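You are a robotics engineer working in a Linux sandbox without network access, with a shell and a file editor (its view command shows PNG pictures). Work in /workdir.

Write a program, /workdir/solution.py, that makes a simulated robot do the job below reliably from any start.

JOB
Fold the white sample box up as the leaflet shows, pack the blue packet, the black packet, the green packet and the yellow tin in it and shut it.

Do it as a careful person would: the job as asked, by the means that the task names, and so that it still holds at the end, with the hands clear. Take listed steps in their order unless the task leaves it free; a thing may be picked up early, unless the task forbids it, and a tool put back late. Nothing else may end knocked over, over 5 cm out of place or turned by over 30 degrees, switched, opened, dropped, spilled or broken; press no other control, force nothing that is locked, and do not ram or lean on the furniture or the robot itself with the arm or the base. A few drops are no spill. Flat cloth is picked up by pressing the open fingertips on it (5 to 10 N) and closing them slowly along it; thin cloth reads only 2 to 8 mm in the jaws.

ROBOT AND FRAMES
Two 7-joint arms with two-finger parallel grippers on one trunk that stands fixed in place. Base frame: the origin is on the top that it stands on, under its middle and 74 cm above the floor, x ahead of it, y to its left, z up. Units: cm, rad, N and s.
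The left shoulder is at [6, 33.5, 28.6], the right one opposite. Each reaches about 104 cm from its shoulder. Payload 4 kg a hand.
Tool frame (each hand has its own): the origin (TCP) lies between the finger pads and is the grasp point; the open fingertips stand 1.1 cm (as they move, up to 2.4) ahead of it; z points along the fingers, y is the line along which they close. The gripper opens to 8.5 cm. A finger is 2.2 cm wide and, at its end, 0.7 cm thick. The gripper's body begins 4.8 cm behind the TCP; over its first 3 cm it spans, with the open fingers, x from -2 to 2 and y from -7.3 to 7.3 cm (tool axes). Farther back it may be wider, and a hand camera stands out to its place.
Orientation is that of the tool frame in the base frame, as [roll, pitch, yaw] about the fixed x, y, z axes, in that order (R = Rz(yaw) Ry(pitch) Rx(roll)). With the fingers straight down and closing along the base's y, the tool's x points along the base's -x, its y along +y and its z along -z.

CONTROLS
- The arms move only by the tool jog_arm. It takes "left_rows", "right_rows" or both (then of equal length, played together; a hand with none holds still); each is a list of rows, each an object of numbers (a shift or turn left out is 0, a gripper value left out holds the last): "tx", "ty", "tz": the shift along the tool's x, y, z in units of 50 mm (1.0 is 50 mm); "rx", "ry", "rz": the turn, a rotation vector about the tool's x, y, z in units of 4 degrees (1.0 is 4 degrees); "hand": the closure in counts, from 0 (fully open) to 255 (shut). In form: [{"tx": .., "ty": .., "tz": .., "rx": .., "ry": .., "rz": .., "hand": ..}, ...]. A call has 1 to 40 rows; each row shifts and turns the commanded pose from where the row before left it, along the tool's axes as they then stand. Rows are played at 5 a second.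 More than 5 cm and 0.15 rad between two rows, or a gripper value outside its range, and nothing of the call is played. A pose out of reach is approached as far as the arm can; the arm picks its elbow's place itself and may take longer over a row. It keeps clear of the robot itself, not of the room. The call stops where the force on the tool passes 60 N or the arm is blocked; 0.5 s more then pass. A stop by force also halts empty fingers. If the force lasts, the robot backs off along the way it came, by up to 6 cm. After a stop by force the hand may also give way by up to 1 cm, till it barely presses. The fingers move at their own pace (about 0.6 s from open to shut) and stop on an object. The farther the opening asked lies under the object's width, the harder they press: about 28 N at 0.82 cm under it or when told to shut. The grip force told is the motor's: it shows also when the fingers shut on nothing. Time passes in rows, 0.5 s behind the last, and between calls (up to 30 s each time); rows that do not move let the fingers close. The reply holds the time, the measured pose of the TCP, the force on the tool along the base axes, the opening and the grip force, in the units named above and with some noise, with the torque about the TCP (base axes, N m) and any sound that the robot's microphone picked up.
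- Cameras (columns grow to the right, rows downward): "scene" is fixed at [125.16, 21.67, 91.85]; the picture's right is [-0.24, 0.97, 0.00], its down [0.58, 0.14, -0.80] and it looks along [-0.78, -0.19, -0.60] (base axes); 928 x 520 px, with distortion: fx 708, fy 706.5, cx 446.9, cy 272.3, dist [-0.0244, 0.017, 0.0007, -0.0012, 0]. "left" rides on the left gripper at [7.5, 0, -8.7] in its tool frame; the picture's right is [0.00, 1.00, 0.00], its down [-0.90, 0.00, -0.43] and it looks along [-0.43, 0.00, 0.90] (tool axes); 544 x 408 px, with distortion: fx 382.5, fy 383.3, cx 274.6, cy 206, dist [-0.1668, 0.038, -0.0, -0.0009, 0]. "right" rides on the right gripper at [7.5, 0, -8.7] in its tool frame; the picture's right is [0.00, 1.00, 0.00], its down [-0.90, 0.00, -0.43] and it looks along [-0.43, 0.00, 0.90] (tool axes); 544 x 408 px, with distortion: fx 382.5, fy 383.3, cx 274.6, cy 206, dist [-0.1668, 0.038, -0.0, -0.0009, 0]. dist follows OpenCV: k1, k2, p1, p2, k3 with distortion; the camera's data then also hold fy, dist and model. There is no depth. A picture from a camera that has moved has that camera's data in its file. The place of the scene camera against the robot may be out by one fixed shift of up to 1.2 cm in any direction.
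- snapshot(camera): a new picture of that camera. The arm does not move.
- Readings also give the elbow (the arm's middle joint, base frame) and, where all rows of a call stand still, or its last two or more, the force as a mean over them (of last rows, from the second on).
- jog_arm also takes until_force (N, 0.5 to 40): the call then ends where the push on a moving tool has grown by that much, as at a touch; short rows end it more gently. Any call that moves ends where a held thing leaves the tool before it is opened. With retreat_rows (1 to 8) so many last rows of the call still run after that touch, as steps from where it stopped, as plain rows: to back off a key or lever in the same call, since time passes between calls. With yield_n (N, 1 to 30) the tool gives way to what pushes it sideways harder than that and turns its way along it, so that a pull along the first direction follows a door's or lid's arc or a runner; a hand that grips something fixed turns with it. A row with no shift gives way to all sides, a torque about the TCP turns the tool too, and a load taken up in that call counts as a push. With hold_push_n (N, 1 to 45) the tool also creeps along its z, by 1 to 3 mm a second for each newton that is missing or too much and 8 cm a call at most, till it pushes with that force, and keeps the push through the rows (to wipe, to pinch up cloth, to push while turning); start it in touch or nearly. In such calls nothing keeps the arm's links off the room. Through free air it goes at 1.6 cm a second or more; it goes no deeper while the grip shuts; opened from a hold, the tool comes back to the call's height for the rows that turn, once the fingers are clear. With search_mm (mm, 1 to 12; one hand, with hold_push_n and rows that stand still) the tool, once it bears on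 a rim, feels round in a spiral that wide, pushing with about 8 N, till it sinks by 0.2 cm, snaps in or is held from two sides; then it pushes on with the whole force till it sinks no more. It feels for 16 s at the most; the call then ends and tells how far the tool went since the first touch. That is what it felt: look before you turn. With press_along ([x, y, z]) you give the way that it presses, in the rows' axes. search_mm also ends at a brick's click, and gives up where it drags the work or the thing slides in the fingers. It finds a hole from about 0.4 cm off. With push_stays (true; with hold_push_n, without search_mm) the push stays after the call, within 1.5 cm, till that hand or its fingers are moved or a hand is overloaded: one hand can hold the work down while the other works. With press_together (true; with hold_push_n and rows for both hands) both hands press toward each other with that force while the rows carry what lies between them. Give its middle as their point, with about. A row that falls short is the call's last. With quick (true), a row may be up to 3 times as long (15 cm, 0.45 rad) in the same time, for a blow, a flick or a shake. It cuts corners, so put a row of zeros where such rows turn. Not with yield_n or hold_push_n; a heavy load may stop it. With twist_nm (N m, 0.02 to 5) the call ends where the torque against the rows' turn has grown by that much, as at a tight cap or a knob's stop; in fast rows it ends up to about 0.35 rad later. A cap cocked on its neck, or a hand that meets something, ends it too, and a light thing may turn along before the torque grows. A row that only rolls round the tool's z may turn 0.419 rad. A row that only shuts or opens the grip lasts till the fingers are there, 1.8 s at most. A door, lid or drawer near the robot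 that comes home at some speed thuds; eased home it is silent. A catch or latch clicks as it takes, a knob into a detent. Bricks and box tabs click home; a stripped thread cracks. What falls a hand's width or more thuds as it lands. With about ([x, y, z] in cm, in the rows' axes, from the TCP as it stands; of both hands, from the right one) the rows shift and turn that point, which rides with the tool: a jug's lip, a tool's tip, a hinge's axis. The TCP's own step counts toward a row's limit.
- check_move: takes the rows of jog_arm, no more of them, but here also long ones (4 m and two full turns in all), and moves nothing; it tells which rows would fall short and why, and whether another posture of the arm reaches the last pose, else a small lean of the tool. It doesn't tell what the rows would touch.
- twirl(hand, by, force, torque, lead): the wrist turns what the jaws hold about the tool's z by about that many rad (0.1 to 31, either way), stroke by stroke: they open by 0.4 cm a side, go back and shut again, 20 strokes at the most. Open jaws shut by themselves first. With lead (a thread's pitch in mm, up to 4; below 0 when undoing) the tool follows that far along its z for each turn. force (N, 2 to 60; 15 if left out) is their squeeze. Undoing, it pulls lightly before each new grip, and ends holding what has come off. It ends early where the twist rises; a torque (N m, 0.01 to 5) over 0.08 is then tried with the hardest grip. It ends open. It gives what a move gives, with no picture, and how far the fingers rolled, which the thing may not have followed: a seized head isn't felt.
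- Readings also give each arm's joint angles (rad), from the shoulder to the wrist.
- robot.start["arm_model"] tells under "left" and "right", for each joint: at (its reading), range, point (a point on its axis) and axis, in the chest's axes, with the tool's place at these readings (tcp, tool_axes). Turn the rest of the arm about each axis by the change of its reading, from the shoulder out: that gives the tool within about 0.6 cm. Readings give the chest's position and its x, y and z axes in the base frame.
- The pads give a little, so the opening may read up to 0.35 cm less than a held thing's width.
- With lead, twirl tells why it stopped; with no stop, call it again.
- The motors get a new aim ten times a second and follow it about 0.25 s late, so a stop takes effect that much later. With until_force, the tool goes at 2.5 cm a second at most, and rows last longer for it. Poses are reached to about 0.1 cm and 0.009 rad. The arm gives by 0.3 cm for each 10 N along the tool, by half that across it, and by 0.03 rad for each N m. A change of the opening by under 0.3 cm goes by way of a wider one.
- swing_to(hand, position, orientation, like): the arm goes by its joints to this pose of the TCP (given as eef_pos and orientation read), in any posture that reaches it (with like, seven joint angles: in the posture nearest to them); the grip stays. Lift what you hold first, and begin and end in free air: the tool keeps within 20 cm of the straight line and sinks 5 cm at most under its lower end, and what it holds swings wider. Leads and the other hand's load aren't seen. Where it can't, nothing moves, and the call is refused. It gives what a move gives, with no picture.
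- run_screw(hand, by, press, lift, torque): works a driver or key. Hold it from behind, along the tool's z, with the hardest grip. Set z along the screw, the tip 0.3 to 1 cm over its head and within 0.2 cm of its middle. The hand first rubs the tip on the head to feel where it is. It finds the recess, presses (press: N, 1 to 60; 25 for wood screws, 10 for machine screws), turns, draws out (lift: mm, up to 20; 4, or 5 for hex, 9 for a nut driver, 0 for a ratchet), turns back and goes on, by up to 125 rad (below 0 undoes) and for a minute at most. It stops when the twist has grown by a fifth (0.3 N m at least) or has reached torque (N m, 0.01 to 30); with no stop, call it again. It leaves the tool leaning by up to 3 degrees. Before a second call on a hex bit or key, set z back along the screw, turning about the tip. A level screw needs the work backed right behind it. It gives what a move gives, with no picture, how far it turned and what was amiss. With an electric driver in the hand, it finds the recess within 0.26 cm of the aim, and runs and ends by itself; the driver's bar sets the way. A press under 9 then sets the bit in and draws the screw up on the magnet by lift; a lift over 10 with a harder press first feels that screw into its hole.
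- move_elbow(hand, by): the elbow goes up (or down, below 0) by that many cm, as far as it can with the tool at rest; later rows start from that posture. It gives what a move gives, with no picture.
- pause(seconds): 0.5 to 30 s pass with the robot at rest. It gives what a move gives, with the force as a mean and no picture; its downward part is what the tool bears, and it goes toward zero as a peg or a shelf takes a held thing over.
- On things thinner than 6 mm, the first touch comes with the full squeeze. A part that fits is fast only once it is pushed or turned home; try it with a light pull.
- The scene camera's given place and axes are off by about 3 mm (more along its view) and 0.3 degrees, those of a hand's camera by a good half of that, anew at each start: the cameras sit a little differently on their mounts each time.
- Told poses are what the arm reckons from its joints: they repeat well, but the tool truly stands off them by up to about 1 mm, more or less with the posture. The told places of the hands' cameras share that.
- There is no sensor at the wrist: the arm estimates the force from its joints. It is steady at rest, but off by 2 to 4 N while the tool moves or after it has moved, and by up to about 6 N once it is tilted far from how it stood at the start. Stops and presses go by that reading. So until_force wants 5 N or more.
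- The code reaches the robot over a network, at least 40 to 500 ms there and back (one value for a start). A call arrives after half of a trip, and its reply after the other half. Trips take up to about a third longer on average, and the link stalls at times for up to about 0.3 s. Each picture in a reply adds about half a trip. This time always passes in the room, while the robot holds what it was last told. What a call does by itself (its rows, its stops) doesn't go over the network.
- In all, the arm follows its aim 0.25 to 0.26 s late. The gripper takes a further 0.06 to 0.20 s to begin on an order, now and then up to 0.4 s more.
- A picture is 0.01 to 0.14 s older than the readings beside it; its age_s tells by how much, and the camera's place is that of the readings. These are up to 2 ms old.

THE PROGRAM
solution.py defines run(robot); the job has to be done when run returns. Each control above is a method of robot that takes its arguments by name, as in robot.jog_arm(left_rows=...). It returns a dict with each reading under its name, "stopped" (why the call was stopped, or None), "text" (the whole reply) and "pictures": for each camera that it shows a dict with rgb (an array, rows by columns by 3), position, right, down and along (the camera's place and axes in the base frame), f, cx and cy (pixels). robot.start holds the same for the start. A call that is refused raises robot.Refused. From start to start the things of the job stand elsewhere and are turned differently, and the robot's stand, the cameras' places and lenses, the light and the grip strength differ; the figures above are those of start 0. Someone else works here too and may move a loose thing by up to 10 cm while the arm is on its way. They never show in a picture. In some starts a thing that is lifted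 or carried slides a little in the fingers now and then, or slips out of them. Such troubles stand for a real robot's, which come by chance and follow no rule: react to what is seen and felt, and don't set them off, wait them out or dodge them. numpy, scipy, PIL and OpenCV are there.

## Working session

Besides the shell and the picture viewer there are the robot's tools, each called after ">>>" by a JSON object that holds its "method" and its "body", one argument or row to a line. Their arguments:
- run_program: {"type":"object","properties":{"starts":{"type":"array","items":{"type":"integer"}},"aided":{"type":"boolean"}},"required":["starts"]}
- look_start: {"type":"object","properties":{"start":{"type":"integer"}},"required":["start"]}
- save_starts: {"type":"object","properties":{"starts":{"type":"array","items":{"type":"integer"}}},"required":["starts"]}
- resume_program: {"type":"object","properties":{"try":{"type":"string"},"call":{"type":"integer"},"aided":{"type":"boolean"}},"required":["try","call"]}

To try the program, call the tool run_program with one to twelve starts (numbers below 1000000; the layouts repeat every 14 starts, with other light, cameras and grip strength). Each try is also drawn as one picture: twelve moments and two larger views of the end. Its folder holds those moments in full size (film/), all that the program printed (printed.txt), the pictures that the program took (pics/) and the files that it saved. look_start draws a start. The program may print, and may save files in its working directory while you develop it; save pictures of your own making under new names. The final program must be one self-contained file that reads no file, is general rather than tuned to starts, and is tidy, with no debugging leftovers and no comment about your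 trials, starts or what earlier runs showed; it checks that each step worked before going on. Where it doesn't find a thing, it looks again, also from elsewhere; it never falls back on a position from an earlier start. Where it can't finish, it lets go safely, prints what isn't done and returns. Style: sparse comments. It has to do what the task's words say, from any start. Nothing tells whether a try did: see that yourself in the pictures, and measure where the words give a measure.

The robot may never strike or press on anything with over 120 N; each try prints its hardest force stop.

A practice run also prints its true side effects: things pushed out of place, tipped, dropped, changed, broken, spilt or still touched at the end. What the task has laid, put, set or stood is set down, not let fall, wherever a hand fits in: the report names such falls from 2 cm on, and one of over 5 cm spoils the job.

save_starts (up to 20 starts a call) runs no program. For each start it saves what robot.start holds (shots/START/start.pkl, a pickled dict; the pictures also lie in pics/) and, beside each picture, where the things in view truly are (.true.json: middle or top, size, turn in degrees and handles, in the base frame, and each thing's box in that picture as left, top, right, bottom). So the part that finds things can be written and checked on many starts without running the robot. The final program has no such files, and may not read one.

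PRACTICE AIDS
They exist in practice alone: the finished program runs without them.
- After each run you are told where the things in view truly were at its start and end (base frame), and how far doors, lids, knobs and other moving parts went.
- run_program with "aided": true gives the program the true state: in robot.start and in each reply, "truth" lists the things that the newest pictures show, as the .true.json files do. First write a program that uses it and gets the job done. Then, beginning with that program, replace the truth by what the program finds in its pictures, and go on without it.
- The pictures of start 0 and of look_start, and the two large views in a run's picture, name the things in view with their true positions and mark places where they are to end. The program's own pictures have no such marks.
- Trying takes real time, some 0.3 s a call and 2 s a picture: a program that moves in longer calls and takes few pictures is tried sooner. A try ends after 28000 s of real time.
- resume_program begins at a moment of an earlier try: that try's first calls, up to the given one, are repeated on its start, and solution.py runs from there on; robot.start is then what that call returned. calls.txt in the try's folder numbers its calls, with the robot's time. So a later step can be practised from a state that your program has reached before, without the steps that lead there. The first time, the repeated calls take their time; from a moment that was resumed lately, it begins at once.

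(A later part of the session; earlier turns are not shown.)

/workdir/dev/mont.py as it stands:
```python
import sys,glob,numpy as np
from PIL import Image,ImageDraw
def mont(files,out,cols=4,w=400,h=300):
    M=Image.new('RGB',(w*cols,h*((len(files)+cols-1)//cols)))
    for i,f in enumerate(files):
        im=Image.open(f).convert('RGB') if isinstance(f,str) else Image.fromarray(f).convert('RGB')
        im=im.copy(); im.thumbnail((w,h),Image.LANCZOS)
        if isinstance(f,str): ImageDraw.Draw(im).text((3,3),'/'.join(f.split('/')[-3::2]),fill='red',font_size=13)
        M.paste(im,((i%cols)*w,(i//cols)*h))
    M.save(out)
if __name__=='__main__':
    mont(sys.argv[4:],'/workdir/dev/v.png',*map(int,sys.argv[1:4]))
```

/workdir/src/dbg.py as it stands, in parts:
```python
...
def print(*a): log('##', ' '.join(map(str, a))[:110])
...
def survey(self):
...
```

```bash
cd /workdir/src; cat c_model.py; cat ../dev/off.py
```

```text
# ---------------------------------------------------------------- the box and the things

# The box's frame: origin in the middle of its floor, x across, -y to the front wall, +y to the lid.
CARD = .3
SIGNS = (-1, 1)


def strip(y0, y1, half):
    return [(-half, y0), (half, y0), (half, y1), (-half, y1)]


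def mirrored(outline, sx, sy=1):
    return [(sx * x, sy * y) for x, y in outline]


# name: parent, direction away from the hinge, the hinge's distance along it, outline on the flat blank
PANELS = {
    'floor': (None, Y, 0, strip(-7.66, 7.66, 8.65)),
    'front': ('floor', -Y, 7.66, strip(-7.66, -12.78, 8.79)),
    'top': ('front', -Y, 12.78, strip(-12.78, -13.43, 8.4)),
    'inner': ('top', -Y, 13.43, strip(-13.43, -18.45, 8.15)),
    'back': ('floor', Y, 7.66, strip(7.66, 12.77, 8.7)),
    'lid': ('back', Y, 12.77, strip(12.77, 27.04, 8.19)),
    'flap': ('lid', Y, 27.04, [(-7.7, 27.04), (7.7, 27.04), (6.5, 31.25), (-6.5, 31.25)]),
    **{('side', s): ('floor', s * X, 8.65, mirrored([(8.65, -7.35), (13.74, -7.35), (13.74, 7.35), (8.65, 7.35)], s))
       for s in SIGNS},
    **{('ear', s, t): (('side', s), t * Y, 7.33,
                       mirrored([(8.95, 7.33), (13.55, 7.33), (13.55, 11.3), (12.55, 13.26), (8.95, 13.26)], s, t))
       for s in SIGNS for t in SIGNS},
    **{('wing', s): ('lid', s * X, 8.19, mirrored([(8.19, 13.4), (9.2, 13.6), (10.4, 14.8), (11.5, 16.3), (12.4, 18),
                                                    (12.4, 24.6), (8.19, 26.3)], s)) for s in SIGNS},
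}
# name: length, width, height
THINGS = {'blue packet': (7, 3.6, 1.9), 'black packet': (6.6, 3, 1.7), 'green packet': (5.2, 4, 1.9),
          'yellow tin': (4.8, 4.8, 1.8)}
SLOTS = {'blue packet': (-3.2, -2.1), 'black packet': (3.4, 3.45), 'green packet': (3.1, -3), 'yellow tin': (-2.5, 4.35)}


def panels(angles):
    """Each panel's mid-plane outline and inner normal in the box's frame."""
    frames, out = {None: (np.eye(3), np.zeros(3))}, {}
    for name, (parent, away, distance, outline) in PANELS.items():
        R, t = frames[parent]
        hinge, Q = away * distance + CARD / 2 * Z, spin(np.cross(away, Z), np.radians(angles.get(name, 0)))
        R, t = frames[name] = R @ Q, t + R @ (hinge - Q @ hinge)
        out[name] = np.c_[outline, np.full(len(outline), CARD / 2)] @ R.T + t, R[:, 2]
    return out


def edge_points(outline, spacing):
    return np.concatenate([np.linspace(a, b, int(norm(b - a) / spacing) + 1, endpoint=False)
                           for a, b in zip(outline, np.roll(outline, -1, 0))])


def box_points(angles, spacing=2.5):
    """Points on the edges of all panels and within the large ones."""
    shape = panels(angles)
    outlines = [mid for mid, _ in shape.values()]
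    outlines += [(shape[k][0] + shape[k][0].mean(0)) / 2 for k in ('floor', 'lid')]
    points = np.concatenate([edge_points(outline, spacing) for outline in outlines])
    return points[np.unique(np.round(points / spacing * 2), axis=0, return_index=True)[1]]


def box_middle(angles):
    return np.mean([mid.mean(0) for mid, _ in panels(angles).values()], 0) * [1, 1, 0] + 2 * Y


def from_thing(name, place, points):
    """Distance across the table from a thing's outline."""
    p, half = abs(to_local(place, points)[..., :2]), np.array(THINGS[name][:2]) / 2
    if 'tin' in name:
        return norm(p) - half[0]
    return norm(np.maximum(p - half, 0)) + np.minimum((p - half).max(-1), 0)


def footprint(name):
    a, b = np.array(THINGS[name][:2]) / 2
    if 'tin' in name:
        return np.array([a * polar(t) for t in range(0, 360, 20)])
    return np.array([(-a, -b), (a, -b), (a, b), (-a, b)])


def base_outline(name):
    return edge_points(footprint(name), 1) @ np.eye(2, 3)


def solid(name, place):
    outline = footprint(name)
    return to_base(place, np.concatenate([np.c_[outline, np.full(len(outline), z)] for z in (0, THINGS[name][2])]))

for f in 'a_base b_rig c_model d_vision e_steps f_plan'.split(): exec(open(f'/workdir/src/{f}.py').read())
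import pickle,time,sys
from mont import mont
np.set_printoptions(precision=2,suppress=True,linewidth=170)
def load(l):
    d,place,found=pickle.load(open(f'/workdir/dev/rooms/room{l}.pkl','rb')); room=Room.__new__(Room); room.__dict__.update(d); return room,place,found
def draw(room,boxes=(),things={},label='',k=4,dots=()):
    H=(room.solid*(room.LEVELS+2)).max(-1)
    im=np.where(room.top[...,None],[200,170,140],[60,120,40]).astype(np.uint8)
    im[H>0]=cv2.applyColorMap((H*8).astype(np.uint8),cv2.COLORMAP_JET)[...,::-1][H>0]; im[from_columns(GROUND)<0]=0
    im=cv2.resize(im,None,fx=k,fy=k,interpolation=0)
    px=lambda p:np.round((p[...,:2]-GRID_ORIGIN+.5)[...,::-1]*k).astype(np.int32)
    for n,p in things.items(): cv2.fillConvexPoly(im,cv2.convexHull(px(solid(n,p))),{'bl':(0,0,0) if 'ack ' in n else (0,0,255),'gr':(0,200,0),'ye':(255,255,0)}[n[:2]])
    cols=[(255,255,255),(255,0,255),(255,0,0),(0,255,255),(255,128,0),(0,0,128),(128,0,0),(0,80,0)]
    for i,(place,ang) in enumerate(boxes):
        for mid,_ in panels(ang).values(): cv2.polylines(im,[px(to_base(place,mid))],True,cols[i%8],1)
    for d in dots: cv2.circle(im,tuple(int(c) for c in px(np.array(d))),3,(255,0,0),-1)
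    im=np.ascontiguousarray(im[::-1,::-1][20*k:,20*k:-20*k]); cv2.putText(im,str(label),(5,25),0,.9,(255,255,0),2); return im
def state(run,n):
    d=pickle.load(open('/workdir/runs/%s/state%03d.pkl'%(run,n),'rb')); room=Room.__new__(Room); room.__dict__.update(d['room']); d['room']=room; return d
def look(run,n,room=None):
    raws,place,angles,loose,truth,whites=pickle.load(open('/workdir/runs/%s/look%03d.pkl'%(run,n),'rb'))
    vs=[]
    for raw in raws:
        v=View(*raw,room); v.balance(*whites[v.camera]); p=raw[1]
        K=lambda fx,fy:np.array([[fx,0,p['cx']],[0,fy,p['cy']],[0,0,1]])
        v.rgb=cv2.undistort(np.asarray(p['rgb']),K(p['f'],p.get('fy',p['f'])),np.array(p.get('dist',[0]*5),float),None,K(v.f,v.f)); vs.append(v)
    return vs,place,angles,truth
def wire(v,place,angles,im=None,col=(255,0,0)):
    im=v.rgb.copy() if im is None else im
    for mid,_ in panels(angles).values(): cv2.polylines(im,[np.round(v.project(to_base(place,mid))).astype(np.int32)],True,col,1)
    return im
def show(ims,name='v.png'):
    h=max(i.shape[0] for i in ims); cv2.imwrite('/workdir/dev/'+name,np.hstack([np.pad(i,((0,h-i.shape[0]),(0,0),(0,0))) for i in ims])[...,::-1])
import json
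def picview(run,name,whites,room=None,gap=OPEN):
    p=json.load(open('/workdir/runs/%s/pics/%s.json'%(run,name))); p['rgb']=cv2.imread('/workdir/runs/%s/pics/%s.png'%(run,name))[...,::-1].copy(); h=name.split('_')[1]
    r,dn,al=(np.array(p[k]) for k in('right','down','along')); x=-.903*dn-.43*al; z=-.43*dn+.903*al; R=np.stack([x,r,z],1); t=np.array(p['position'])-R@(7.5,0,-8.7)
    v=View(h,p,{h:balls(h,t,R,gap)[0]},room); v.balance(*whites[h]); K=lambda fx,fy:np.array([[fx,0,p['cx']],[0,fy,p['cy']],[0,0,1]])
    v.rgb=cv2.undistort(p['rgb'],K(p['f'],p['fy']),np.array(p['dist'],float),None,K(v.f,v.f)); return v
```

```bash
cd /workdir/src; cat g_job.py
```

```text
# ---------------------------------------------------------------- the job

SURVEY = ((30, 22, -150), (42, 14, -90), (27, 15, -10), (56, 36, 0), (36, 46, 80), (46, 10, 30))
MOST_SETBACKS = 8
HOLDING = 28
RESTS = ((40, 40), (32, 22), (30, 56), (55, 45), (14, 63))
Load = namedtuple('Load', 'name grasp gap source level')


class Act:
    """Plays a step's stretches at the box's place."""

    def __init__(self, rig, choice, place, angles):
        self.rig, self.worker, self.other, self.angles = rig, choice.hand, choice.helper, angles
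        self.place, self.held_at = place, place

    def work(self, poses, step=1.):
        self.rig.go(self.worker, placed(self.place, poses), step)

    def help(self, poses, step=1., **options):
        self.rig.go(OTHER[self.worker], placed(self.held_at, poses), step, **options)

    def hold(self):
        self.rig.press(OTHER[self.worker], placed(self.held_at, self.other['press'])[1], HOLDING)

    def settle_on(self, pose, out):
        """Corrects the box's place by where the pressing fingers really meet its edge."""
        for _ in range(4):
            miss = (to_local(self.place, self.rig.pose(self.worker)[0]) - pose[0]) @ out
            if abs(miss) < .08:
                break
            self.place = self.place + to_base((0, 0, self.place[2]), miss * out)
            need(displaced(self.place, self.held_at) < 1.6, 'the blank gives way')
            self.work([pose], .4)

    def bears(self, pose, direction):
        """Share of the intended push that meets resistance."""
        direction = to_base((0, 0, self.place[2]), direction)
        intended = self.rig.give(self.worker) @ placed(self.place, [pose])[0][3]
        return self.rig.lag(self.worker) @ direction / (intended @ direction)


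class Job:
    def __init__(self, robot):
        self.rig, self.groups = Rig(robot), all_steps()
        self.place, self.angles, self.things, self.packed = None, {}, {}, {}
        self.whites, self.glare, self.views, self.surveyed = {}, Counter(), [], False
        self.planner = self.rechecked = self.last = self.load = None

    @property
    def box(self):
        return self.place, self.angles

    @property
    def height(self):
        return max(box_points(self.angles)[:, 2].max() + 4, 9)

    # ---- looking

    def shoot(self, camera):
        view = View(camera, self.rig.picture(camera), {h: self.rig.body(h) for h in HANDS}, self.rig.room)
        if camera in self.whites:
            view.balance(*self.whites[camera])
        return view

    def tour(self, height):
        views = []
        for k in range(len(SURVEY)):
            goals = {}
            for hand, (x, y, azimuth) in zip(HANDS, (SURVEY[k], SURVEY[k - 2])):
                camera_side = np.r_[polar(azimuth * SIDE[hand]), 0]
                goals[hand] = np.array([x, y * SIDE[hand], height]), facing(-Z, camera_side), OPEN
            self.rig.travel(goals, height)
            views += [self.shoot(camera) for camera in HANDS + ('scene',) * (k in (1, 4))]
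        return views

    def survey(self):
        views = []
        for height in (40, 36, 44):
            views += self.tour(height)
            for camera in HANDS + ('scene',):
                own = [v for v in views if v.camera == camera]
                self.whites[camera] = guess_white(own)
                self.glare[camera] = np.mean([v.burnt.all(-1).mean() for v in own])
            for view in views:
                view.balance(*self.whites[view.camera])
            self.place = find_box(views, {})
            roomy = Room(views, self.place, {}).roomy
            found = {name: find_thing(views, name, self.box, roomy) for name in THINGS}
            self.things = {name: place for name, (place, quality) in found.items() if quality > .3}
            seen = box_match(views, *self.box)[0] > .75
            if seen and len(self.things) == len(THINGS):
                break
        need(seen, 'the flat box was not found')
        need(len(self.things) == len(THINGS), 'not found: ' + ', '.join(set(THINGS) - set(self.things)))
        self.rig.room = Room(views, self.place, self.things)
        self.planner = Planner(self.rig.room)
        self.look_at_box((0, 6), count=2)
        self.map_room(views + self.views)
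        self.surveyed = True

    def map_room(self, views):
        """Looks straight down past the nearest tall things, to learn how much of the space before them is free."""
        wanted = (norm(GROUND[..., :2] - self.place[:2]) < 36) & (from_columns(GROUND) > 5) & (GROUND[..., 0] > 2)
        for left in range(3, -1, -1):
            room = self.rig.room = self.planner.room = Room(views, self.place, self.things)
            tall = GROUND[wanted & room.solid[..., 11]]
            if not left or not len(tall):
                break
            spot = tall[(norm(tall[:, :2] - self.place[:2]) - tall[:, 0] / 2).argmin()]
            wanted &= norm(GROUND - spot) > 12
            try:
                views.append(self.look(spot, spot + 10 * np.array([X, Y, -X, -Y]), height=52, tilts=(21, 14)))
            except Trouble as trouble:
                print('Setback:', trouble)

    def bring(self, goals, poses=(), sight=None, height=0):
        """Moves hands to their goals; an idle one waits clear of the coming poses and of a line of sight."""
        if len(goals) == 1:
            (hand, goal), = goals.items()
            idle = OTHER[hand]
            busy = np.array([balls(hand, *pose[:2], OPEN)[0] for pose in (goal, *poses)])

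            def clearance(pose):
                own = balls(idle, *pose[:2], OPEN)[0]
                seen = 99 if sight is None else (norm(own[:, None] - sight) - RADII[:, None]).min() - 3
                return min(apart(own, busy).min(), seen, 8) - norm(pose[0] - now[0]) / 100
            now = self.rig.pose(idle)
            rests = [(np.array([x, y * SIDE[idle], 38.]), facing(-Z, np.array([x - 6, (y - 33.5) * SIDE[idle], 0])))
                     for x, y in RESTS]
            rest = max(rests + [now] * int(now[0][2] > 28), key=clearance)
            goals = goals if rest is now else {**goals, idle: rest}
        self.rig.travel(goals, max(height, self.height))

    def look(self, focus, around, earlier=(), height=40, tilts=(18, 4, -10), toward=None):
        """A picture from above, from another side than the earlier ones."""
        def liking(hand, pose):
            p, R = self.rig.pose(hand)
            alike = max((view.axes[0] @ pose[1][:, 1] for view in earlier), default=0)
            effort = norm(pose[0] - p) / 40 + abs(posture(hand, *pose[:2])[6] - self.rig.joints(hand)[6]) / 2
            return (toward(pose[1][:, 0]) if toward else 0) - effort - 2.5 * max(alike, -.3) - 30 * self.glare[hand]
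        hand, pose = self.planner.viewpoint(focus, height, tilts, liking)
        self.bring({hand: pose}, sight=np.concatenate([around + (pose[0] - around) * u for u in (.1, .35, .6, .85)]))
        return self.shoot(hand)

    def look_at_box(self, focus=(0, 0), loose=(), shapes=(), count=1, **manner):
        """Measures the box's place and the hinges named in loose, and tells its shape from the other ones given."""
        def fit(place):
            fits = [fit_box(views, place, angles) for angles in (self.angles, *shapes)]
            best = max(fits, key=lambda fit: fit[2] + 4 * (fit is fits[0]))
            place, angles, _ = fit_box(views, *best[:2], loose, .4) if loose else best
            return box_match(views, place, angles)[0], place, angles

        views = []
        for _ in range(count + 2):
            views.append(self.look(to_base(self.place, (*focus, 0)), to_base(self.place, box_points(self.angles, 8)),
                                   views, toward=lambda side: abs(side[:2] @ polar(self.place[2])), **manner))
            if len(views) < count:
                continue
            best = fit(self.place)
            if best[0] < .85:
                near = norm(GROUND[..., :2] - self.place[:2]) < 16
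                moved = fit(find_box(views, best[2], near, self.place[2] + np.arange(-60, 61, 5)))
                best = moved if moved[0] > best[0] + .05 else best
            if best[0] >= .85:
                break
        need(best[0] > .75, 'the box does not look as it should')
        self.place, self.angles, self.views = *best[1:], views
        for name, at in self.things.items():
            if in_view(views, name, at) and fit_thing(views, name, at, self.box)[1] < .3:
                self.find(name)

    def find(self, name):
        """Looks for a thing near its last place, then all over the table."""
        last, views = self.things[name] * [1, 1, 0], []
        ring = last + 10 * np.array([X, Y, -X, -Y])
        for attempt in range(4):
            views += [self.look(last, ring, views)] if attempt < 2 else self.tour(40)
            place, quality = find_thing(views, name, self.box, self.rig.room.roomy & (
                norm(GROUND - last) < (22 if attempt < 2 else 200)))
            if quality > (.5, .3, .45, .45)[attempt]:
                self.things[name] = place
                return
        raise Trouble(f'the {name} is not to be found')

    def box_stayed(self, hand):
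        """A hovering hand's picture can only raise a doubt, which a look from above then settles."""
        near, before = [self.shoot(hand)], self.place
        share = box_match(near, *self.box)[0]
        other = fit_box(near, *self.box, step=1.5)[0]
        if share > .6 and (displaced(before, other) < 1.4 or box_match(near, other, self.angles)[0] < share + .08):
            return True
        if self.rechecked is not None and displaced(before, self.rechecked) < .7:
            return True
        self.look_at_box((0, 6))
        self.rechecked = before
        return False

    # ---- moving things

    def others(self, name):
        packed = {other: np.r_[to_base(self.place, at * [1, 1, 0])[:2], at[2] + self.place[2]]
                  for other, at in self.packed.items()}
        return {other: at for other, at in {**self.things, **packed}.items() if other != name}

    def obstacles(self, name):
        box = to_base(self.place, box_points(self.angles, 1))
        walls = [box[box[:, 2] * u > .9] * [1, 1, u] for u in (1, .8, .6, .4, .2)]
        tops = [edge_points(np.array_split(solid(other, at), 2)[1], .7)
                for other, at in self.others(name).items()]
        return cKDTree(np.concatenate(walls + tops))

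    def carry(self, name, hand, grasp, target, level=0.):
        """Picks a thing up and sets it down at target. False if it was not where it had been seen."""
        rig, source = self.rig, self.things[name]

        def at(place, z, gap=None):
            return placed(place, [(grasp.p + z * Z, grasp.R, gap)])[0]
        self.planner.failed_moves.append((hand, grasp, source))
        self.bring({hand: at(source, 7, grasp.opening)}, [at(source, 0), at((source + target) / 2, 7), at(target, 0)])
        seen, quality = fit_thing([self.shoot(hand)], name, source, self.box)
        seen[2] = source[2] + wrap(2 * (seen[2] - source[2])) / 2
        if quality < .3 or norm(seen[:2] - source[:2]) > 1.5 or abs(seen[2] - source[2]) > 15:
            self.find(name)
            return False
        on_card = CARD * on_grid([to_base(self.place, mid) for mid, _ in panels(self.angles).values()])
        lying = from_grid(on_card, seen[None])[0]
        rig.go(hand, [at(seen, 7)], 2)
        rig.lower(hand, at(seen, lying))
        held = rig.grip(hand, grasp.width - 1)
        need(held > grasp.width - .7, f'the {name} is not between the fingers')
        rig.carrying, self.things[name] = hand, seen
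        self.load = Load(name, grasp, held, seen, lying)
        self.set_down(target, level)
        self.planner.failed_moves.pop()
        return True

    def still_held(self):
        hand = self.rig.carrying
        if self.rig.gap(hand) > self.load.gap - .4 and self.rig.reading[hand + '_gripper_force'] > 8:
            return True
        self.things[self.load.name] = np.r_[self.rig.pose(hand)[0][:2], self.load.source[2]]
        self.rig.carrying = None
        return False

    def set_down(self, place, level):
        rig, hand, (name, grasp, *_) = self.rig, self.rig.carrying, self.load
        pose = placed(place, [(grasp.p + level * Z, grasp.R, None)])[0]
        rig.travel({hand: raised(pose, 7)}, 12.5)
        need(self.still_held(), f'the {name} slipped out')
        for _ in range(2):
            if rig.pose(hand)[0][2] > pose[0][2] + .8:
                rig.play({hand: [pose]}, .5, until_force=8)
        need(self.still_held(), f'the {name} slipped out')
        need(rig.pose(hand)[0][2] < pose[0][2] + 1.2, f'the {name} does not go down')
        rig.grip(hand, max(grasp.width, self.load.gap) + .8)
        rig.carrying, self.things[name] = None, place
        rig.rise(hand, self.height + 1)

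    def drag(self, name, hand, touch, target):
        """Draws a thing over the table, with the fingertips on its top."""
        rig, source = self.rig, self.things[name]
        start, end = (placed(at, [(touch.p, touch.R, touch.opening)])[0] for at in (source, target))
        self.planner.failed_moves.append((hand, touch, source))
        self.bring({hand: raised(start, 7)}, [start, end])
        rig.lower(hand, raised(start, .5))
        rig.press(hand, start, 12)
        rig.play({hand: [(rig.aim[hand][0] + target - source, end[1])]}, .5, until_force=20)
        rig.rise(hand, self.height + 1)
        self.things[name] = target
        self.find(name)

    def clearings(self, name):
        """Places that a thing can be dragged to and then grasped at, and their merits."""
        room, source = self.rig.room, self.things[name]
        targets = source + [(*length * polar(a), 0) for a in range(0, 360, 20) for length in (4, 7, 10)]
        outline = spread(base_outline(name), np.linspace(source, targets, 7).reshape(-1, 3))
        box = cKDTree(to_base(self.place, box_points(self.angles, 1))[:, :2])
        free = np.min([room.free(outline), from_columns(outline), box.query(outline[..., :2])[0],
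                       from_grid(room.inland, outline) - 1,
                       *(from_thing(*other, outline) for other in self.others(name).items())], (0, 2)).reshape(7, -1)
        merits = (self.planner.graspable(name, targets, self.obstacles(name)) + free[-1].clip(max=4) / 2
                  - norm(targets - source) / 8)
        good = free.min(0) > min(free[0, 0] - .1, .8)
        return targets[good], merits[good]

    def spots(self, name, zones=()):
        """Free places for a thing on the table, and their merits. zones: points to keep off, most urgent first."""
        room, radius = self.rig.room, norm(footprint(name)).max()
        zones = [to_base(self.place, box_points(self.angles, 2)), *zones]
        points = GROUND[::2, ::2].reshape(-1, 3)
        points = points[(from_grid(room.inland, points) > 3.5) & (room.free(points) > radius + 2)
                        & (from_columns(points) > radius + 3)]
        spare = np.min([from_thing(*other, points) - radius for other in self.others(name).items()], 0).clip(max=5)
        away = np.array([cKDTree(zone[:, :2]).query(points[:, :2])[0] - radius for zone in zones])
        line = np.linspace(self.things[name] * [1, 1, 0], points, 12)[2:-2] + 14 * Z
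        barred = np.minimum(room.free(line), from_columns(line)).min(0) < 4
        merits = (4 * np.cumprod(away > 1.5, 0).mean(0) + 3 * (away.min(0) > 1.5) + np.clip(away.min(0), 0, 9) / 4
                  + spare / 3 + np.minimum(from_grid(room.inland, points), 7) / 3
                  + np.minimum(room.free(points), from_columns(points)).clip(max=10) / 4
                  - np.maximum(12 - points[:, 0], 0) / 3 - norm(points[:, :2] - self.things[name][:2]) / 40 - 5 * barred)
        good = (spare > 1) & (away[:2].min(0) > 1.2)
        yaws = np.arange(0, 360, 30)
        return (points[good, None] + yaws[:, None] * Z).reshape(-1, 3), merits[good].repeat(len(yaws))

    def park(self, name, spots, merits):
        """Moves a thing to one of the spots or, where it lies badly for a grasp, into the open first."""
        for action, holds, targets, worst in ((self.carry, grasps, (spots, merits), 4),
                                              (self.drag, touches, self.clearings(name), np.inf),
                                              (self.carry, grasps, (spots, merits), np.inf)):
            move = self.planner.transfer(holds(name), self.things[name], *targets, self.obstacles(name), worst)
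            if move:
                action(name, *move)
                return
        raise Trouble(f'no hand can move the {name}')

    def slots(self, name):
        """Places for a thing in the box, and their merits."""
        local = np.array([(*SLOTS[name], yaw) for yaw in (90, 270)] + list(itertools.product(
            np.arange(-6, 6.1, .5), np.arange(-5, 5.1, .5), range(0, 360, 90))))
        outline = base_outline(name)
        inside = (abs(spread(outline, local)[..., :2] - (0, .55)) < (7.8, 6.45)).all((1, 2))
        places = np.c_[to_base(self.place, local * [1, 1, 0])[:, :2], local[:, 2] + self.place[2]]
        spare = np.min([from_thing(*other, spread(outline, places)).min(1) for other in self.others(name).items()], 0)
        merits = (4 * np.minimum(spare, .5) - 1.5 * norm(local[:, :2] - SLOTS[name])
                  - 3 * (local[:, 2] % 180 == 0) * ('tin' not in name))
        return places[inside & (spare > .1)], merits[inside & (spare > .1)]

    def pack(self, name):
        slots, merits = self.slots(name)
        obstacles = self.obstacles(name)
        need(len(slots), f'there is no room for the {name}')
        move = self.planner.transfer(grasps(name), self.things[name], slots, merits, obstacles, 2.6)
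        if not move:  # it goes first to where a hand that reaches into the box can take it
            best, (spots, merits) = slots[np.argsort(-merits)[:8]], self.spots(name)
            return self.park(name, spots, merits + 2 * self.planner.graspable(name, spots, obstacles, best))
        if not self.carry(name, *move, CARD):
            return False
        self.look_at_box()
        place = self.things[name] = fit_thing(self.views, name, self.things[name], self.box, .2, [0])[0]
        corners = to_local(self.place, solid(name, place))[:, :2]
        need((abs(corners) < (8.8, 8)).all(), f'the {name} is not in the box')
        if (abs(corners - (0, 1)) > (8, 7.2)).any():  # the lid's flap or a wing would land on it
            return False
        self.packed[name] = np.r_[to_local(self.place, place * [1, 1, 0])[:2], self.things.pop(name)[2] - self.place[2]]
        return True

    def in_the_way(self, points, places):
        hits = touching(self.things, points, places)
        return [name for name, hit in zip(self.things, hits.any(0)) if hit]

    def relocate(self):
        """Slides the box some way toward a better place, or first puts aside what lies in its path."""
        path, held, options = self.planner.relocation(self.groups, *self.box, self.things)
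        points = box_points(self.angles, 2)
        blocked = touching(self.things, points, path).any(1)
        free = np.argmax(blocked[1:]) if blocked[1:].any() else len(path) - 1
        runs = np.minimum(np.cumprod(held, 0).sum(0) - 1, min(free, 10) if is_flat(self.angles) else free)
        if free < min(3, len(path) - 1):
            name = self.in_the_way(points, path[free + 1][None])[0]
            return self.park(name, *self.spots(name, spread(points, path[free + 1:])))
        best = np.argmax([run - 2 * way.drawback - 9 * (run < 1) - self.planner.doubts[hand, way.foot]
                          for run, (way, hand) in zip(runs, options)])
        (way, hand), path = options[best], path[:runs[best] + 1]
        self.slide(hand, way, path)

    def slide(self, hand, way, path):
        rig = self.rig
        self.bring({hand: placed(self.place, [way.hover])[0]}, [placed(at, way['take'])[0] for at in path[::2]])
        if not self.box_stayed(hand):
            return
        rig.go(hand, placed(self.place, [way.hover]), 2)
        rig.lower(hand, placed(self.place, way['take'])[0])
        rig.go(hand, placed(self.place, way['hold'] * 3), .5)
        path = np.r_[[self.place], ndimage.uniform_filter1d(path, 3, 0)[1:-1], path[-1:]]
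        try:
            rig.go(hand, [placed(at, way['hold'])[0] for at in path], 1, .06)
        finally:
            p, R = rig.pose(hand)
            self.place = min(path, key=lambda at: norm(to_base(at, way['hold'][0][0]) - p)
                             + 10 * norm(turn_between(to_base(at, p, way['hold'][0][1])[1], R)))
        rig.go(hand, placed(self.place, way['take'] * 3 + [way.hover]), 2)
        self.look_at_box((0, 6))

    # ---- folding

    def fold(self, choice):
        step, ways = choice.step, {OTHER[choice.hand]: choice.helper, choice.hand: choice.work}
        ways = {hand: way for hand, way in ways.items() if way}
        zone = np.concatenate([step.sweep(self.angles)] + [way.low() for way in ways.values()])
        for name in self.in_the_way(zone, self.place[None]):
            return self.park(name, *self.spots(name, [to_base(self.place, zone)]))
        self.bring({hand: placed(self.place, [way.hover])[0] for hand, way in ways.items()},
                   placed(self.place, choice.work.keys))
        if not self.box_stayed(choice.hand):
            return False
        self.planner.doubts[choice] += 1
        self.last = step
        for hand, way in ways.items():
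            self.rig.go(hand, placed(self.place, [way.hover]), 2)
            self.rig.lower(hand, placed(self.place, way.poses[:1])[0])
        step.perform(Act(self.rig, choice, *self.box), choice.work)
        self.rig.disentangle(self.height, list(reversed(ways)))
        before, self.angles = self.angles, {**self.angles, **step.goal}
        self.look_at_box(step.focus, [step.name], [{**before, **shape} for shape in [{}] + step.halfway],
                         step.looks, **step.manner)
        need(step.reached(self.angles), f'the fold stands at only {self.angles[step.name]} degrees')
        return True

    def unload(self):
        """A load goes back to where it lay, else to a free spot."""
        rig, hand, (name, grasp, _, place, level) = self.rig, self.rig.carrying, self.load
        spots, merits = self.spots(name)
        merits = merits + self.planner.can_hold(hand, grasp, grasp.width + .8, spots, self.obstacles(name))
        for _ in range(4):
            with suppress(Trouble):
                return self.still_held() and self.set_down(place, level)
            merits[norm(spots[:, :2] - place[:2]) < 10] = -np.inf
            if not rig.carrying or not np.isfinite(merits).any():
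                break
            place, level = spots[merits.argmax()], 0
        rig.carrying = None

    def let_go(self):
        rig = self.rig
        rig.wait(.5)
        if rig.carrying:
            self.unload()
        for hand in HANDS:
            rig.aim[hand] = rig.pose(hand)
            if rig.pose(hand)[0][2] < 25:
                rig.play({hand: [(*rig.aim[hand], min(rig.gap(hand) + 1.2, OPEN))] * 3})
        rig.disentangle(self.height + 3)

    def advance(self):
        steps = self.groups[0]
        choice = self.planner.choose(steps, *self.box)
        if not choice:
            return self.relocate()
        if self.pack(choice.step.name) if isinstance(choice.step, Pack) else self.fold(choice):
            self.tick_off(choice.step)
            return True

    def tick_off(self, step):
        self.angles = {**self.angles, **step.goal}
        self.groups[0].remove(step)
        self.groups = [group for group in self.groups if group]

    def take_stock(self):
        """After a setback: how far has the last fold come?"""
        step = self.last
        if not step or step not in self.groups[0]:
            return self.look_at_box((0, 4), count=2)
        flat = {name: 0 for name in step.goal}
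        self.look_at_box(step.focus, [step.name], [{**self.angles, **shape} for shape in (flat, step.goal, *step.halfway)], 2,
                         **step.manner)
        if step.shows and step.reached(self.angles):
            self.tick_off(step)
            return True
        self.last = self.groups[0][self.groups[0].index(step)] = step.remedy(self.angles)

    def withdraw(self):
        self.let_go()
        self.rig.travel({hand: ready(hand) for hand in HANDS}, self.height)

    def run(self):
        setbacks, idle, upset = 0, 0, False
        while self.groups:
            need(idle < 20, 'the work makes no headway')
            try:
                if upset:
                    self.withdraw()
                if not self.surveyed:
                    self.survey()
                done = upset and self.take_stock() or self.advance()
                setbacks, idle, upset = (0, 0, False) if done else (setbacks, idle + 1, False)
            except Trouble as trouble:
                print('Setback:', trouble)
                setbacks, upset = setbacks + 1, True
                need(setbacks < MOST_SETBACKS, trouble)


def run(robot):
    job = Job(robot)
    try:
        job.run()
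        print('The box is folded, packed and shut.')
    except Trouble as trouble:
        print(f'Stopped, as {trouble}. Not done:', ', '.join(str(step.name) for group in job.groups for step in group))
    try:
        job.withdraw()
    except Trouble as trouble:
        print('The hands could not draw back all the way:', trouble)
```

```bash
cd /workdir/src; cat f_plan.py; cat dbg.py
```

```text
# ---------------------------------------------------------------- choosing hands and places

ENOUGH, AMPLE = .7, 2.5
FIRM_REACH = 82  # farther out, an arm gives too much to hold the box
Choice = namedtuple('Choice', 'step work hand helper')


def spread(points, places):
    c, s = cos(places[:, 2:]), sin(places[:, 2:])
    x, y, z = np.asarray(points, float).T
    return np.stack([places[:, :1] + c * x - s * y, places[:, 1:2] + s * x + c * y, z + 0 * c], -1)


def touching(things, points, places):
    """Per place of the box, which of the things lie at these points."""
    world = spread(points[points[:, 2] < 2.5], places)
    return np.array([from_thing(name, at, world).min(1, initial=9) < 1.2 for name, at in things.items()],
                    bool).reshape(len(things), len(places)).T


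def is_flat(angles):
    return max(angles.get(('side', s), 0) for s in SIGNS) <= 60


def grips(angles):
    """Ways to take hold of the box: by a standing wall or, while it is flat, by pressing on it."""
    found = []
    walls = [(name, s) for name, s in itertools.product([('side', -1), ('side', 1), 'front'], SIGNS)
             if angles.get(name, 0) > 60]
    for name, flip in walls:
        _, out, distance, _ = PANELS[name]
        along, lean = np.cross(out, Z), 90 - min(angles[name], 90)
        thick, inset = (1, .33) if name == 'front' else (CARD, 0)
        for slant in (0, 25, -25):
            R = spin(out * cos(lean) - Z * sin(lean), np.radians(slant)) @ facing(down(-out, lean), flip * along)
            pose = tip(out * (distance - inset + 2.6 * sin(lean)) + 2.7 * Z, R, thick, grip=3.5)
            found.append(Way(abs(slant) / 50, take=[pose], hold=[(*pose[:2], thick - .8)]))
    if is_flat(angles):
        for spot, lean, turn in itertools.product(((0, 3), (0, -5), (0, 11)), (0, 20), range(0, 360, 90)):
            back = np.r_[polar(turn), 0]
            touch = tip((*spot, CARD + 1.1 * sin(lean)), facing(down(-back, lean), back), 6)
            found.append(Way(lean / 40 + abs(spot[1] - 3) / 16, take=[raised(touch, .8)], hold=[(*touch[:3], -14 * Z)]))
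    return found


class Planner:
    def __init__(self, room):
        self.room, self.doubts, self.failed_moves = room, Counter(), []

    def reach(self, hand, poses, places, roll_limit=3.3):
        """An arm's leeway in poses that are given in a frame at each of the places, and its balls."""
        centres, q = (np.stack(part, 1) for part in zip(*(balls(hand, *to_base(places, *pose[:2]), pose[2])
                                                          for pose in poses)))
        roll = abs(np.unwrap(q[..., 6], axis=1))
        before_pole = (1.72 + SIDE[hand] * q[..., 0]) * 25
        margins = joint_margin(q), self.room.clearance(centres), (roll_limit - roll) * 6, before_pole
        return np.min(margins, (0, 2)), centres

    def footing(self, feet, places):
        feet = np.array(feet, float)
        return (from_grid(self.room.inland, spread(feet, places)) - feet[:, 2]).min(1) + ENOUGH

    def box_leeway(self, points, places):
        parts = (spread(points, some) for some in np.array_split(places, len(places) // 2000 + 1))
        return np.concatenate([np.minimum(self.room.free(world).min(1), from_columns(world[:, points[:, 2] > 1]).min(1, initial=9))
                               for world in parts])

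    def rate(self, step, places, angles):
        """A mark for the best way to do a step at each place (below 0: none), and that way."""
        marks, choices = np.full(len(places), -9.), [None] * len(places)
        limit = np.minimum(self.footing([*step.feet, (*box_middle(angles)[:2], 3)], places), AMPLE)
        for work, hand in itertools.product(step.works, HANDS):
            live = np.flatnonzero((limit >= ENOUGH) & (marks < limit - .2))
            margin, centres = self.reach(hand, work.keys, places[live])
            margin = np.minimum(margin, limit[live])
            for helper in work.helpers:
                choice = Choice(step, work, hand, helper)
                drawback = .3 * (work.drawback + (helper.drawback if helper else 0)) + .4 * self.doubts[choice]
                some = np.flatnonzero((margin >= ENOUGH) & (margin - drawback > marks[live] + .1))
                both = self.with_helper(choice, places[live[some]], centres[some], margin[some]) if helper else margin[some]
                mark = np.where(both >= ENOUGH, np.maximum(both - drawback, 0), -9)
                for i, value in zip(live[some], mark):
                    if value > marks[i]:
                        marks[i], choices[i] = value, choice
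        live = np.flatnonzero(marks >= 0)
        free = self.box_leeway(step.sweep(angles), places[live])
        marks[live] = np.where(free >= ENOUGH, np.minimum(marks[live], free), -9)
        return marks, choices

    def with_helper(self, choice, places, worker, margin):
        own, helper = self.reach(OTHER[choice.hand], choice.helper.keys, places)
        stretch = norm(to_base(places, (*choice.helper.foot, 0))[:, :2] - SHOULDER[OTHER[choice.hand]][:2])
        margin = np.minimum.reduce([margin, own, self.footing([(*choice.helper.foot, 2)], places),
                                    (FIRM_REACH - stretch) / 3])
        for some in np.array_split(np.flatnonzero(margin >= ENOUGH), len(margin) // 500 + 1):
            a, b = worker[some, :, None], helper[some, None]
            between = np.minimum(apart(a, b, ARM), apart(a, b, HAND, ARM)).min((1, 2))
            margin[some] = np.minimum(margin[some], between - 1)
        return margin

    def choose(self, steps, place, angles):
        rated = [self.rate(step, place[None], angles) for step in steps]
        marks, choices = max(rated, key=lambda r: r[0][0])
        return choices[0] if marks[0] >= 0 else None

    def ways_about(self, place, angles, things):
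        """The places that the box can be slid to, each with its cost, its forerunner and the grips that reach it."""
        ways = grips(angles)
        turns = 1 if is_flat(angles) else 36
        axes = [np.arange(low + (at - low) % 2, high, 2) for at, low, high in zip(place, (-10, -70), (80, 70))]
        cells = np.stack(np.meshgrid(*axes, place[2] + 10 * np.arange(turns), indexing='ij'), -1)
        places, here = cells.reshape(-1, 3), norm(cells - place).argmin()
        footing = self.footing([(*box_middle(angles)[:2], 4), (0, 0, 3)], places)
        keep = np.flatnonzero(footing >= min(footing[here], ENOUGH))
        points = box_points(angles, 3.5)
        free = self.box_leeway(points, places[keep])
        passable = free >= min(free[keep == here][0] - .05, 1.2)
        keep, free = keep[passable], free[passable]
        options = list(itertools.product(ways, HANDS))
        held = np.array([self.reach(hand, way['take'], places[keep], 3)[0] >= ENOUGH for way, hand in options]).T
        usable = held.any(1) | (keep == here)
        keep, free, held = keep[usable], free[usable], held[usable]
        toll = (1 + 3 * ramp(free, 3, .5) + .5 * touching(things, points, places[keep]).sum(1)
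                + ramp(from_columns(spread(points, places[keep])).min(1), 0, -2))
        number = np.full(len(places), -1)
        number[keep] = np.arange(len(keep))
        number = np.pad(number.reshape(cells.shape[:3]), ((1, 1), (1, 1), (0, 0)), constant_values=-1)
        edges = []
        for move in itertools.product((-1, 0, 1), (-1, 0, 1), (0, 1) if turns > 1 else (0,)):
            other = np.roll(number, move, (0, 1, 2))
            a, b = number[(number >= 0) & (other >= 0)], other[(number >= 0) & (other >= 0)]
            shared = (held[a] & held[b]).any(1)
            edges.append(np.c_[a, b, norm(np.multiply(move, (1, 1, 1.3))) * (toll[a] + toll[b])][shared])
        a, b, length = np.concatenate(edges).T
        graph = sparse.csr_matrix((length, (a.astype(int), b.astype(int))), (len(keep),) * 2)
        cost, before = dijkstra(graph, False, np.flatnonzero(keep == here)[0], True)
        return places[keep], cost, before, held, options

    def worth(self, groups, places, angles, things, floor):
        """How much of the remaining work can be done at each place."""
        value, live = np.zeros(len(places)), np.arange(len(places))
        for rank, group in enumerate(groups):
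            marks = np.array([self.rate(step, places[live], angles)[0] for step in group])
            for step, good in zip(group, marks >= floor):
                zone = np.r_[step.works[0].low()[::3], box_points(angles, 3.5)]
                value[live[good]] -= touching(things, zone, places[live[good]]).sum(1) * 5 / len(group)
            value[live] += np.where(marks >= floor, 10 + 6 * marks, 0).sum(0)
            if rank == 0:
                value[(marks < floor).all(0)] = -np.inf
            live = live[(marks >= floor).all(0)]
            angles = {**angles, **{k: a for step in group for k, a in step.goal.items()}}
        return value

    def relocation(self, groups, place, angles, things):
        """The first slide toward a place where the work can go on: hand, grip and the places on the way."""
        places, cost, before, held, options = self.ways_about(place, angles, things)
        near = np.argsort(cost)[1:np.isfinite(cost).sum()]
        for floor in (1.2, 0):
            value = (self.worth(groups, places[near], angles, things, floor) - cost[near] / 2
                     - np.maximum(22 - places[near, 0], 0))
            if np.isfinite(value).any():
                break
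        need(np.isfinite(value).any(), 'there is no place where the arms can do the next fold')
        path = [near[value.argmax()]]
        while before[path[0]] >= 0:
            path.insert(0, before[path[0]])
        turns = np.unwrap(places[path, 2], period=360)
        return np.c_[places[path, :2], turns], held[path], options

    def viewpoint(self, focus, height, tilts, liking):
        """A hand and a pose for a picture of a point; liking(hand, pose) decides among those within reach."""
        options = []
        for hand, azimuth, (rank, tilt) in itertools.product(HANDS, range(0, 360, 20), enumerate(tilts)):
            out = np.r_[polar(azimuth), 0]
            R = facing(down(out, tilt), out)
            pose = focus + height * (Z + out * np.tan(np.radians(21 - tilt))) - R @ (7.5, 0, -8.7), R, OPEN
            margin = self.reach(hand, [pose], np.zeros((1, 3)), 2.9)[0][0]
            sight = np.linspace(focus + 3 * Z, pose[0], 12)
            if margin > 1.5:
                clear = min(from_columns(sight).min(), self.room.free(sight).min(), 8)
                options.append((liking(hand, pose) - rank + clear / 2 + min(margin, 5) / 3, hand, pose))
        need(options, 'no hand can get a look')
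        return max(options, key=lambda option: option[0])[1:]

    def can_hold(self, hand, grasp, gap, places, obstacles):
        pose = grasp.p, grasp.R, gap
        margin, centres = self.reach(hand, [raised(pose, 7), pose], places, 3.1)
        near = (obstacles.query(centres[:, 1, HAND])[0] - RADII[HAND]).min(1)
        margin = np.minimum(np.minimum(margin, near + 1), AMPLE)
        between = obstacles.query(np.linspace(centres[:, 1, 0], centres[:, 1, 1], 9)[1:-1], distance_upper_bound=1)[0]
        return np.where((margin >= ENOUGH) & (between.min(0) > .9), margin, -np.inf)

    def graspable(self, name, places, obstacles, onward=None):
        """The best leeway of a plain grasp at each place, among those that also reach one of the onward places."""
        best = np.full(len(places), -np.inf)
        for grasp, hand in itertools.product([g for g in grasps(name) if g.drawback < .6], HANDS):
            if onward is None or self.can_hold(hand, grasp, grasp.width + .8, onward, obstacles).max() > 0:
                best = np.maximum(best, self.can_hold(hand, grasp, grasp.opening, places, obstacles))
        return best

    def transfer(self, holds, source, targets, merits, obstacles, worst):
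        """The best hand, hold and target for moving a thing, or None. What failed at this place counts against them."""
        best, found = -np.inf, None
        failed = [(hand, grasp) for hand, grasp, at in self.failed_moves if norm(at[:2] - source[:2]) < 2]
        for grasp, hand in itertools.product(holds, HANDS):
            drawback = grasp.drawback + sum(1.5 + (g is grasp) for h, g in failed if h == hand)
            if drawback > worst or AMPLE + merits.max(initial=-np.inf) - drawback <= best:
                continue
            take = self.can_hold(hand, grasp, grasp.opening, source[None], obstacles)[0]
            live = np.flatnonzero(take + merits - drawback > best)
            if len(live):
                put = self.can_hold(hand, grasp, grasp.width + .8, targets[live], obstacles)
                value = np.minimum(take, put) + merits[live] - drawback
                if value.max() > best:
                    best, found = value.max(), (hand, grasp, targets[live[value.argmax()]])
        return found


# ======== development only
import pickle, time, os, traceback, builtins
np.set_printoptions(precision=2, suppress=True, linewidth=170)
TRUTH, NCALL, JOB, T0 = {}, [0], [None], time.time()
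def log(*a):
    with open('log.txt', 'a') as f: builtins.print(*a, file=f)
def print(*a): log('##', ' '.join(map(str, a))[:110])
SHORT = {('side',-1):'left side',('side',1):'right side','front':'front wall','top':'wall top','inner':'inner wall','back':'back wall','lid':'lid','flap':'flap'}
def nm(k): return k if isinstance(k, str) else k[0][0] + ''.join('-+'[x > 0] for x in k[1:])
_call = Rig.call
def call(self, control, **kw):
    NCALL[0] += 1
    if control == 'swing_to': log('     swing', NCALL[0], kw['hand'], self.joints(kw['hand']))
    r = _call(self, control, **kw)
    if r.get('truth') and r.get('pictures'):
        self.fresh = {t['name'].replace('white sample box ', ''): t for t in r['truth']}; TRUTH.update(self.fresh)
    extra = [l for l in r['text'].split('\n') if l and not l.startswith(('left_', 'right_', 'clock', 'chest', 'left joints allow', 'right joints allow', 'taken', 'stops so far'))]
    if extra and control != 'move_elbow' and 'left the tool' not in extra[0]: log('     >>', NCALL[0], control, ' | '.join(extra).split('; the commanded')[0][:150])
    return r
Rig.call = call
def true_place():
    t = TRUTH.get('inside')
    if t: return np.r_[(np.array(t['top']) - to_base((0, 0, t['yaw']), (0, .17, 0)))[:2], t['yaw']]
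def state(job):
    s = 'at %s' % np.round(np.r_[job.place[:2], wrap(job.place[2])], 1); tp = true_place()
    if tp is not None: s += ' err %s %.1f' % (to_local(tp, job.place * [1, 1, 0])[:2], wrap(job.place[2] - tp[2]))
    return s
def true_angles(skip=()):
    return ' '.join('%s=%.0f' % (''.join(w[0] for w in k.split()) + ('ng' if 'wing' in k else ''), v['now']) for k, v in sorted(TRUTH.items()) if 'now' in v and abs(v['now']) > 1 and not any(w in k for w in skip))
def wrapm(cls, name, before=None, after=None):
    f = getattr(cls, name)
    def g(self, *a, **k):
        if before: before(self, *a, **k)
        r = f(self, *a, **k)
        if after: after(self, r, *a, **k)
        return r
    setattr(cls, name, g)
def stamp(j): return '[%d %.0fs %.0fr]' % (NCALL[0], j.rig.reading['clock'], time.time() - T0)
KEEP = []
_init = View.__init__
def vinit(self, camera, picture, bodies, room=None):
    self.raw = (camera, picture, bodies); _init(self, camera, picture, bodies, room)
View.__init__ = vinit
def looked(j, r, focus=None, loose=(), *a, **k):
    if loose or box_match(j.views, *j.box)[0] < .9: log('   look', state(j), 'm%.2f' % box_match(j.views, *j.box)[0], 'n%d' % len(j.views), *['%s=%d' % (nm(n), j.angles.get(n, 0)) for n in loose], '|', true_angles(('ear', 'side') if 'front' in j.angles or 'inner' in j.angles else ()) if loose else '')
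    pickle.dump(([v.raw for v in j.views], j.place, j.angles, loose, dict(TRUTH), j.whites), open('look%03d.pkl' % NCALL[0], 'wb'))
def save(j):
    pickle.dump(dict(room=j.rig.room.__dict__, place=j.place, angles=j.angles, things=j.things, packed=j.packed, whites=j.whites, glare=j.glare, views=[v.raw for v in j.views], todo=[s.name for g in j.groups for s in g]), open('state%03d.pkl' % NCALL[0], 'wb'))
def therr(j, n): return '' if n not in TRUTH or n not in j.things else 'err %s' % (j.things[n][:2] - TRUTH[n]['centre'][:2])
wrapm(Job, 'look_at_box', None, looked)
wrapm(Job, 'advance', save)
wrapm(Job, 'map_room', None, lambda j, r, vs: pickle.dump(([v.raw for v in vs], j.place, j.things, j.whites), open('survey.pkl', 'wb')))
wrapm(Job, 'survey', None, lambda j, r: log(stamp(j), 'survey', state(j), *['%s %s' % (n[:3], np.round(p).astype(int)) for n, p in j.things.items()]))
wrapm(Job, 'fold', lambda j, c: log(stamp(j), 'FOLD', nm(c.step.name), c.hand, c.step.works.index(c.work), c.work.helpers.index(c.helper)))
wrapm(Job, 'slide', lambda j, h, w, p: log(stamp(j), 'SLIDE', h, np.round(w.poses[0][0]), w.drawback, 'to', np.round(np.r_[p[-1][:2], wrap(p[-1][2])], 1), len(p)))
wrapm(Job, 'carry', lambda j, n, h, g, t, l=0: log(stamp(j), 'PACK' if l else 'PARK', n, h, 'db%.1f' % g.drawback, np.round(j.things[n]), '->', np.round(t), therr(j, n)))
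wrapm(Job, 'drag', lambda j, n, h, g, t: log(stamp(j), 'DRAG', n, h, 'db%.1f' % g.drawback, np.round(j.things[n]), '->', np.round(t)))
wrapm(Job, 'find', None, lambda j, r, n: log('   found', n, np.round(j.things[n]), therr(j, n)))
wrapm(Job, 'box_stayed', None, lambda j, r, h: log('   hover', r, state(j)) if not r else None)
wrapm(Act, 'bears', None, lambda a, r, p, d: log('   settle %.2f bears %.2f' % (displaced(a.held_at, a.place), r)))
wrapm(Rig, 'press', None, lambda g, r, h, t, f: log('   press', h, 'F', np.round(g.reading[h + '_force']), 'miss', g.pose(h)[0] - t[0]) if abs(g.reading[h + '_force'][2] - f) > 6 else 0)
SHOTS = []
def wound(g, r, h):
    d = g.joints(h) - posture(h, *g.pose(h))
    if abs(d[0]) > 1.3: log('     wound', NCALL[0], h, g.joints(h), g.pose(h)[0])
wrapm(Rig, 'straighten', None, wound)
def verbose(act, hand):
    if not VERBOSE or JOB[0].last.name not in VERBOSE[0]: return
    g = act.rig; p = to_local(act.place, g.pose(hand)[0]); B = spin(Z, np.radians(act.place[2]))
    s = '%s p %s lag %s F %s gap %.2f' % (hand[0], p, g.lag(hand) @ B, np.round(g.reading[hand + '_force'] @ B), g.gap(hand))
    line = [f.line for f in traceback.extract_stack() if f.name in ('perform', 'lock', 'experiment')][-1]
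    if len(VERBOSE) > 4 and not any(w in line for w in VERBOSE[4]): return log('     ', NCALL[0], line[:24], s)
    pic = g.picture('scene'); v = View('scene', pic, {}); u = v.project(to_base(act.place, (0, -8 if JOB[0].last.name == 'front' else 16 if JOB[0].last.name == 'back' else 3, 8))).astype(int)
    im = cv2.getRectSubPix(np.asarray(pic['rgb']), (300, 225), (float(u[0]), float(u[1])))
    tag = (line[line.find('['):].replace("'", '').split(',')[0] if '[' in line else line[4:14])[:10]
    SHOTS.append(cv2.putText(im.copy(), tag, (3, 14), 0, .5, (255, 0, 0), 1))
    cv2.imwrite('shots%d.png' % ((len(SHOTS) - 1) // 16), np.vstack([np.hstack((SHOTS[(len(SHOTS) - 1) // 16 * 16:] + [0 * im] * 16)[i:i + 4]) for i in range(0, 16, 4)])[..., ::-1])
    tp = true_place()
    log('     ', NCALL[0], tag, s, '|', true_angles(VERBOSE[1]), '|', *(() if tp is None else (to_local(act.place, tp * [1, 1, 0])[:2], '%.0f z%.1f' % (wrap(tp[2] - act.place[2]), TRUTH['inside']['top'][2]))))
wrapm(Act, 'work', None, lambda a, r, *k: verbose(a, a.worker))
wrapm(Act, 'help', None, lambda a, r, *k, **o: verbose(a, OTHER[a.worker]))
_survey = Job.survey
def survey(self):
    JOB[0] = self
    global RESUME
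    if isinstance(RESUME, list):
        def when(r): return float(open('/workdir/runs/%s/calls.txt' % r[0]).read().split('\n')[r[1] - 1].split()[1])
        RESUME = '/workdir/runs/%s/state%03d.pkl' % min(RESUME, key=lambda r: abs(when(r) - self.rig.reading['clock']))
        log(RESUME)
    if RESUME:
        d = pickle.load(open(RESUME, 'rb')); room = Room.__new__(Room); room.__dict__.update(d['room'])
        self.rig.room, self.planner = room, Planner(room)
        self.place, self.angles, self.things, self.packed, self.whites = (d[k] for k in ('place', 'angles', 'things', 'packed', 'whites'))
        self.glare = d.get('glare', Counter())
        self.views = [View(*raw, room) for raw in d['views']]
        for v in self.views: v.balance(*self.whites[v.camera])
        self.groups = [g for g in ([s for s in g if s.name in d['todo'] + ['back'] * ('back' not in self.angles)] for g in self.groups) if g]
        NCALL[0] = int(RESUME[-7:-4]); self.surveyed = True
        if VERBOSE and len(VERBOSE) > 3: stay = Job.box_stayed; Job.box_stayed = lambda j, h: (stay(j, h), setattr(j, 'place', j.place + to_base((0, 0, j.place[2]), VERBOSE[3])))[0]
    else: _survey(self)
Job.survey = survey
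_adv = Job.advance
def adv(self):
    if STOP and STOP not in [s.name for g in self.groups for s in g] or VERBOSE and self.planner.doubts.total() >= VERBOSE[2]: save(self); self.groups = []; return True
    return _adv(self)
Job.advance = adv
_rinit = Rig.__init__
def rinit(self, robot):
    if 'left_eef_pos' not in robot.start: robot.start.update(robot.pause(seconds=.5)); NCALL[0] += 1
    _rinit(self, robot)
Rig.__init__ = rinit
_run = run
def run(robot):
    try: _run(robot)
    except Exception: log(traceback.format_exc()); raise
    log('END', '%.0fr' % (time.time() - T0), true_angles())
```

```bash
cd /workdir/dev; cat > t43.py <<'EOF'
exec(open('off.py').read())
import glob,os
src=open('/workdir/src/d_vision.py').read()
fs=sorted(glob.glob('../runs/0[56]*/survey.pkl')); print(len(fs),[ (f.split('/')[2][:3],int(f.split('/')[2].split('start')[1])%14) for f in fs])
EOF
python3 t43.py; ls ../runs/069_start171 | head -30; ls shots 2>/dev/null | head; ls ../shots | head -50
```

```text
40 [('051', 11), ('051', 0), ('051', 1), ('051', 4), ('051', 5), ('051', 12), ('051', 8), ('051', 10), ('051', 11), ('051', 12), ('058', 0), ('058', 1), ('058', 4), ('058', 5), ('058', 8), ('058', 10), ('058', 11), ('058', 12), ('060', 11), ('060', 11), ('061', 0), ('061', 1), ('061', 2), ('061', 3), ('061', 4), ('061', 5), ('061', 8), ('061', 10), ('061', 11), ('061', 12), ('069', 1), ('069', 3), ('069', 4), ('069', 5), ('069', 6), ('069', 7), ('069', 8), ('069', 9), ('069', 11), ('069', 13)]
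calls.txt
film
film.png
log.txt
look027.pkl
look053.pkl
look073.pkl
look089.pkl
look104.pkl
look120.pkl
look129.pkl
look145.pkl
look161.pkl
look170.pkl
look197.pkl
look217.pkl
look237.pkl
look247.pkl
look268.pkl
look281.pkl
look294.pkl
look308.pkl
look319.pkl
look335.pkl
look367.pkl
pics
printed.txt
solution.py
state033.pkl
state053.pkl
0
1
10
11
12
13
2
21
3
35
4
49
5
6
63
7
8
9
```

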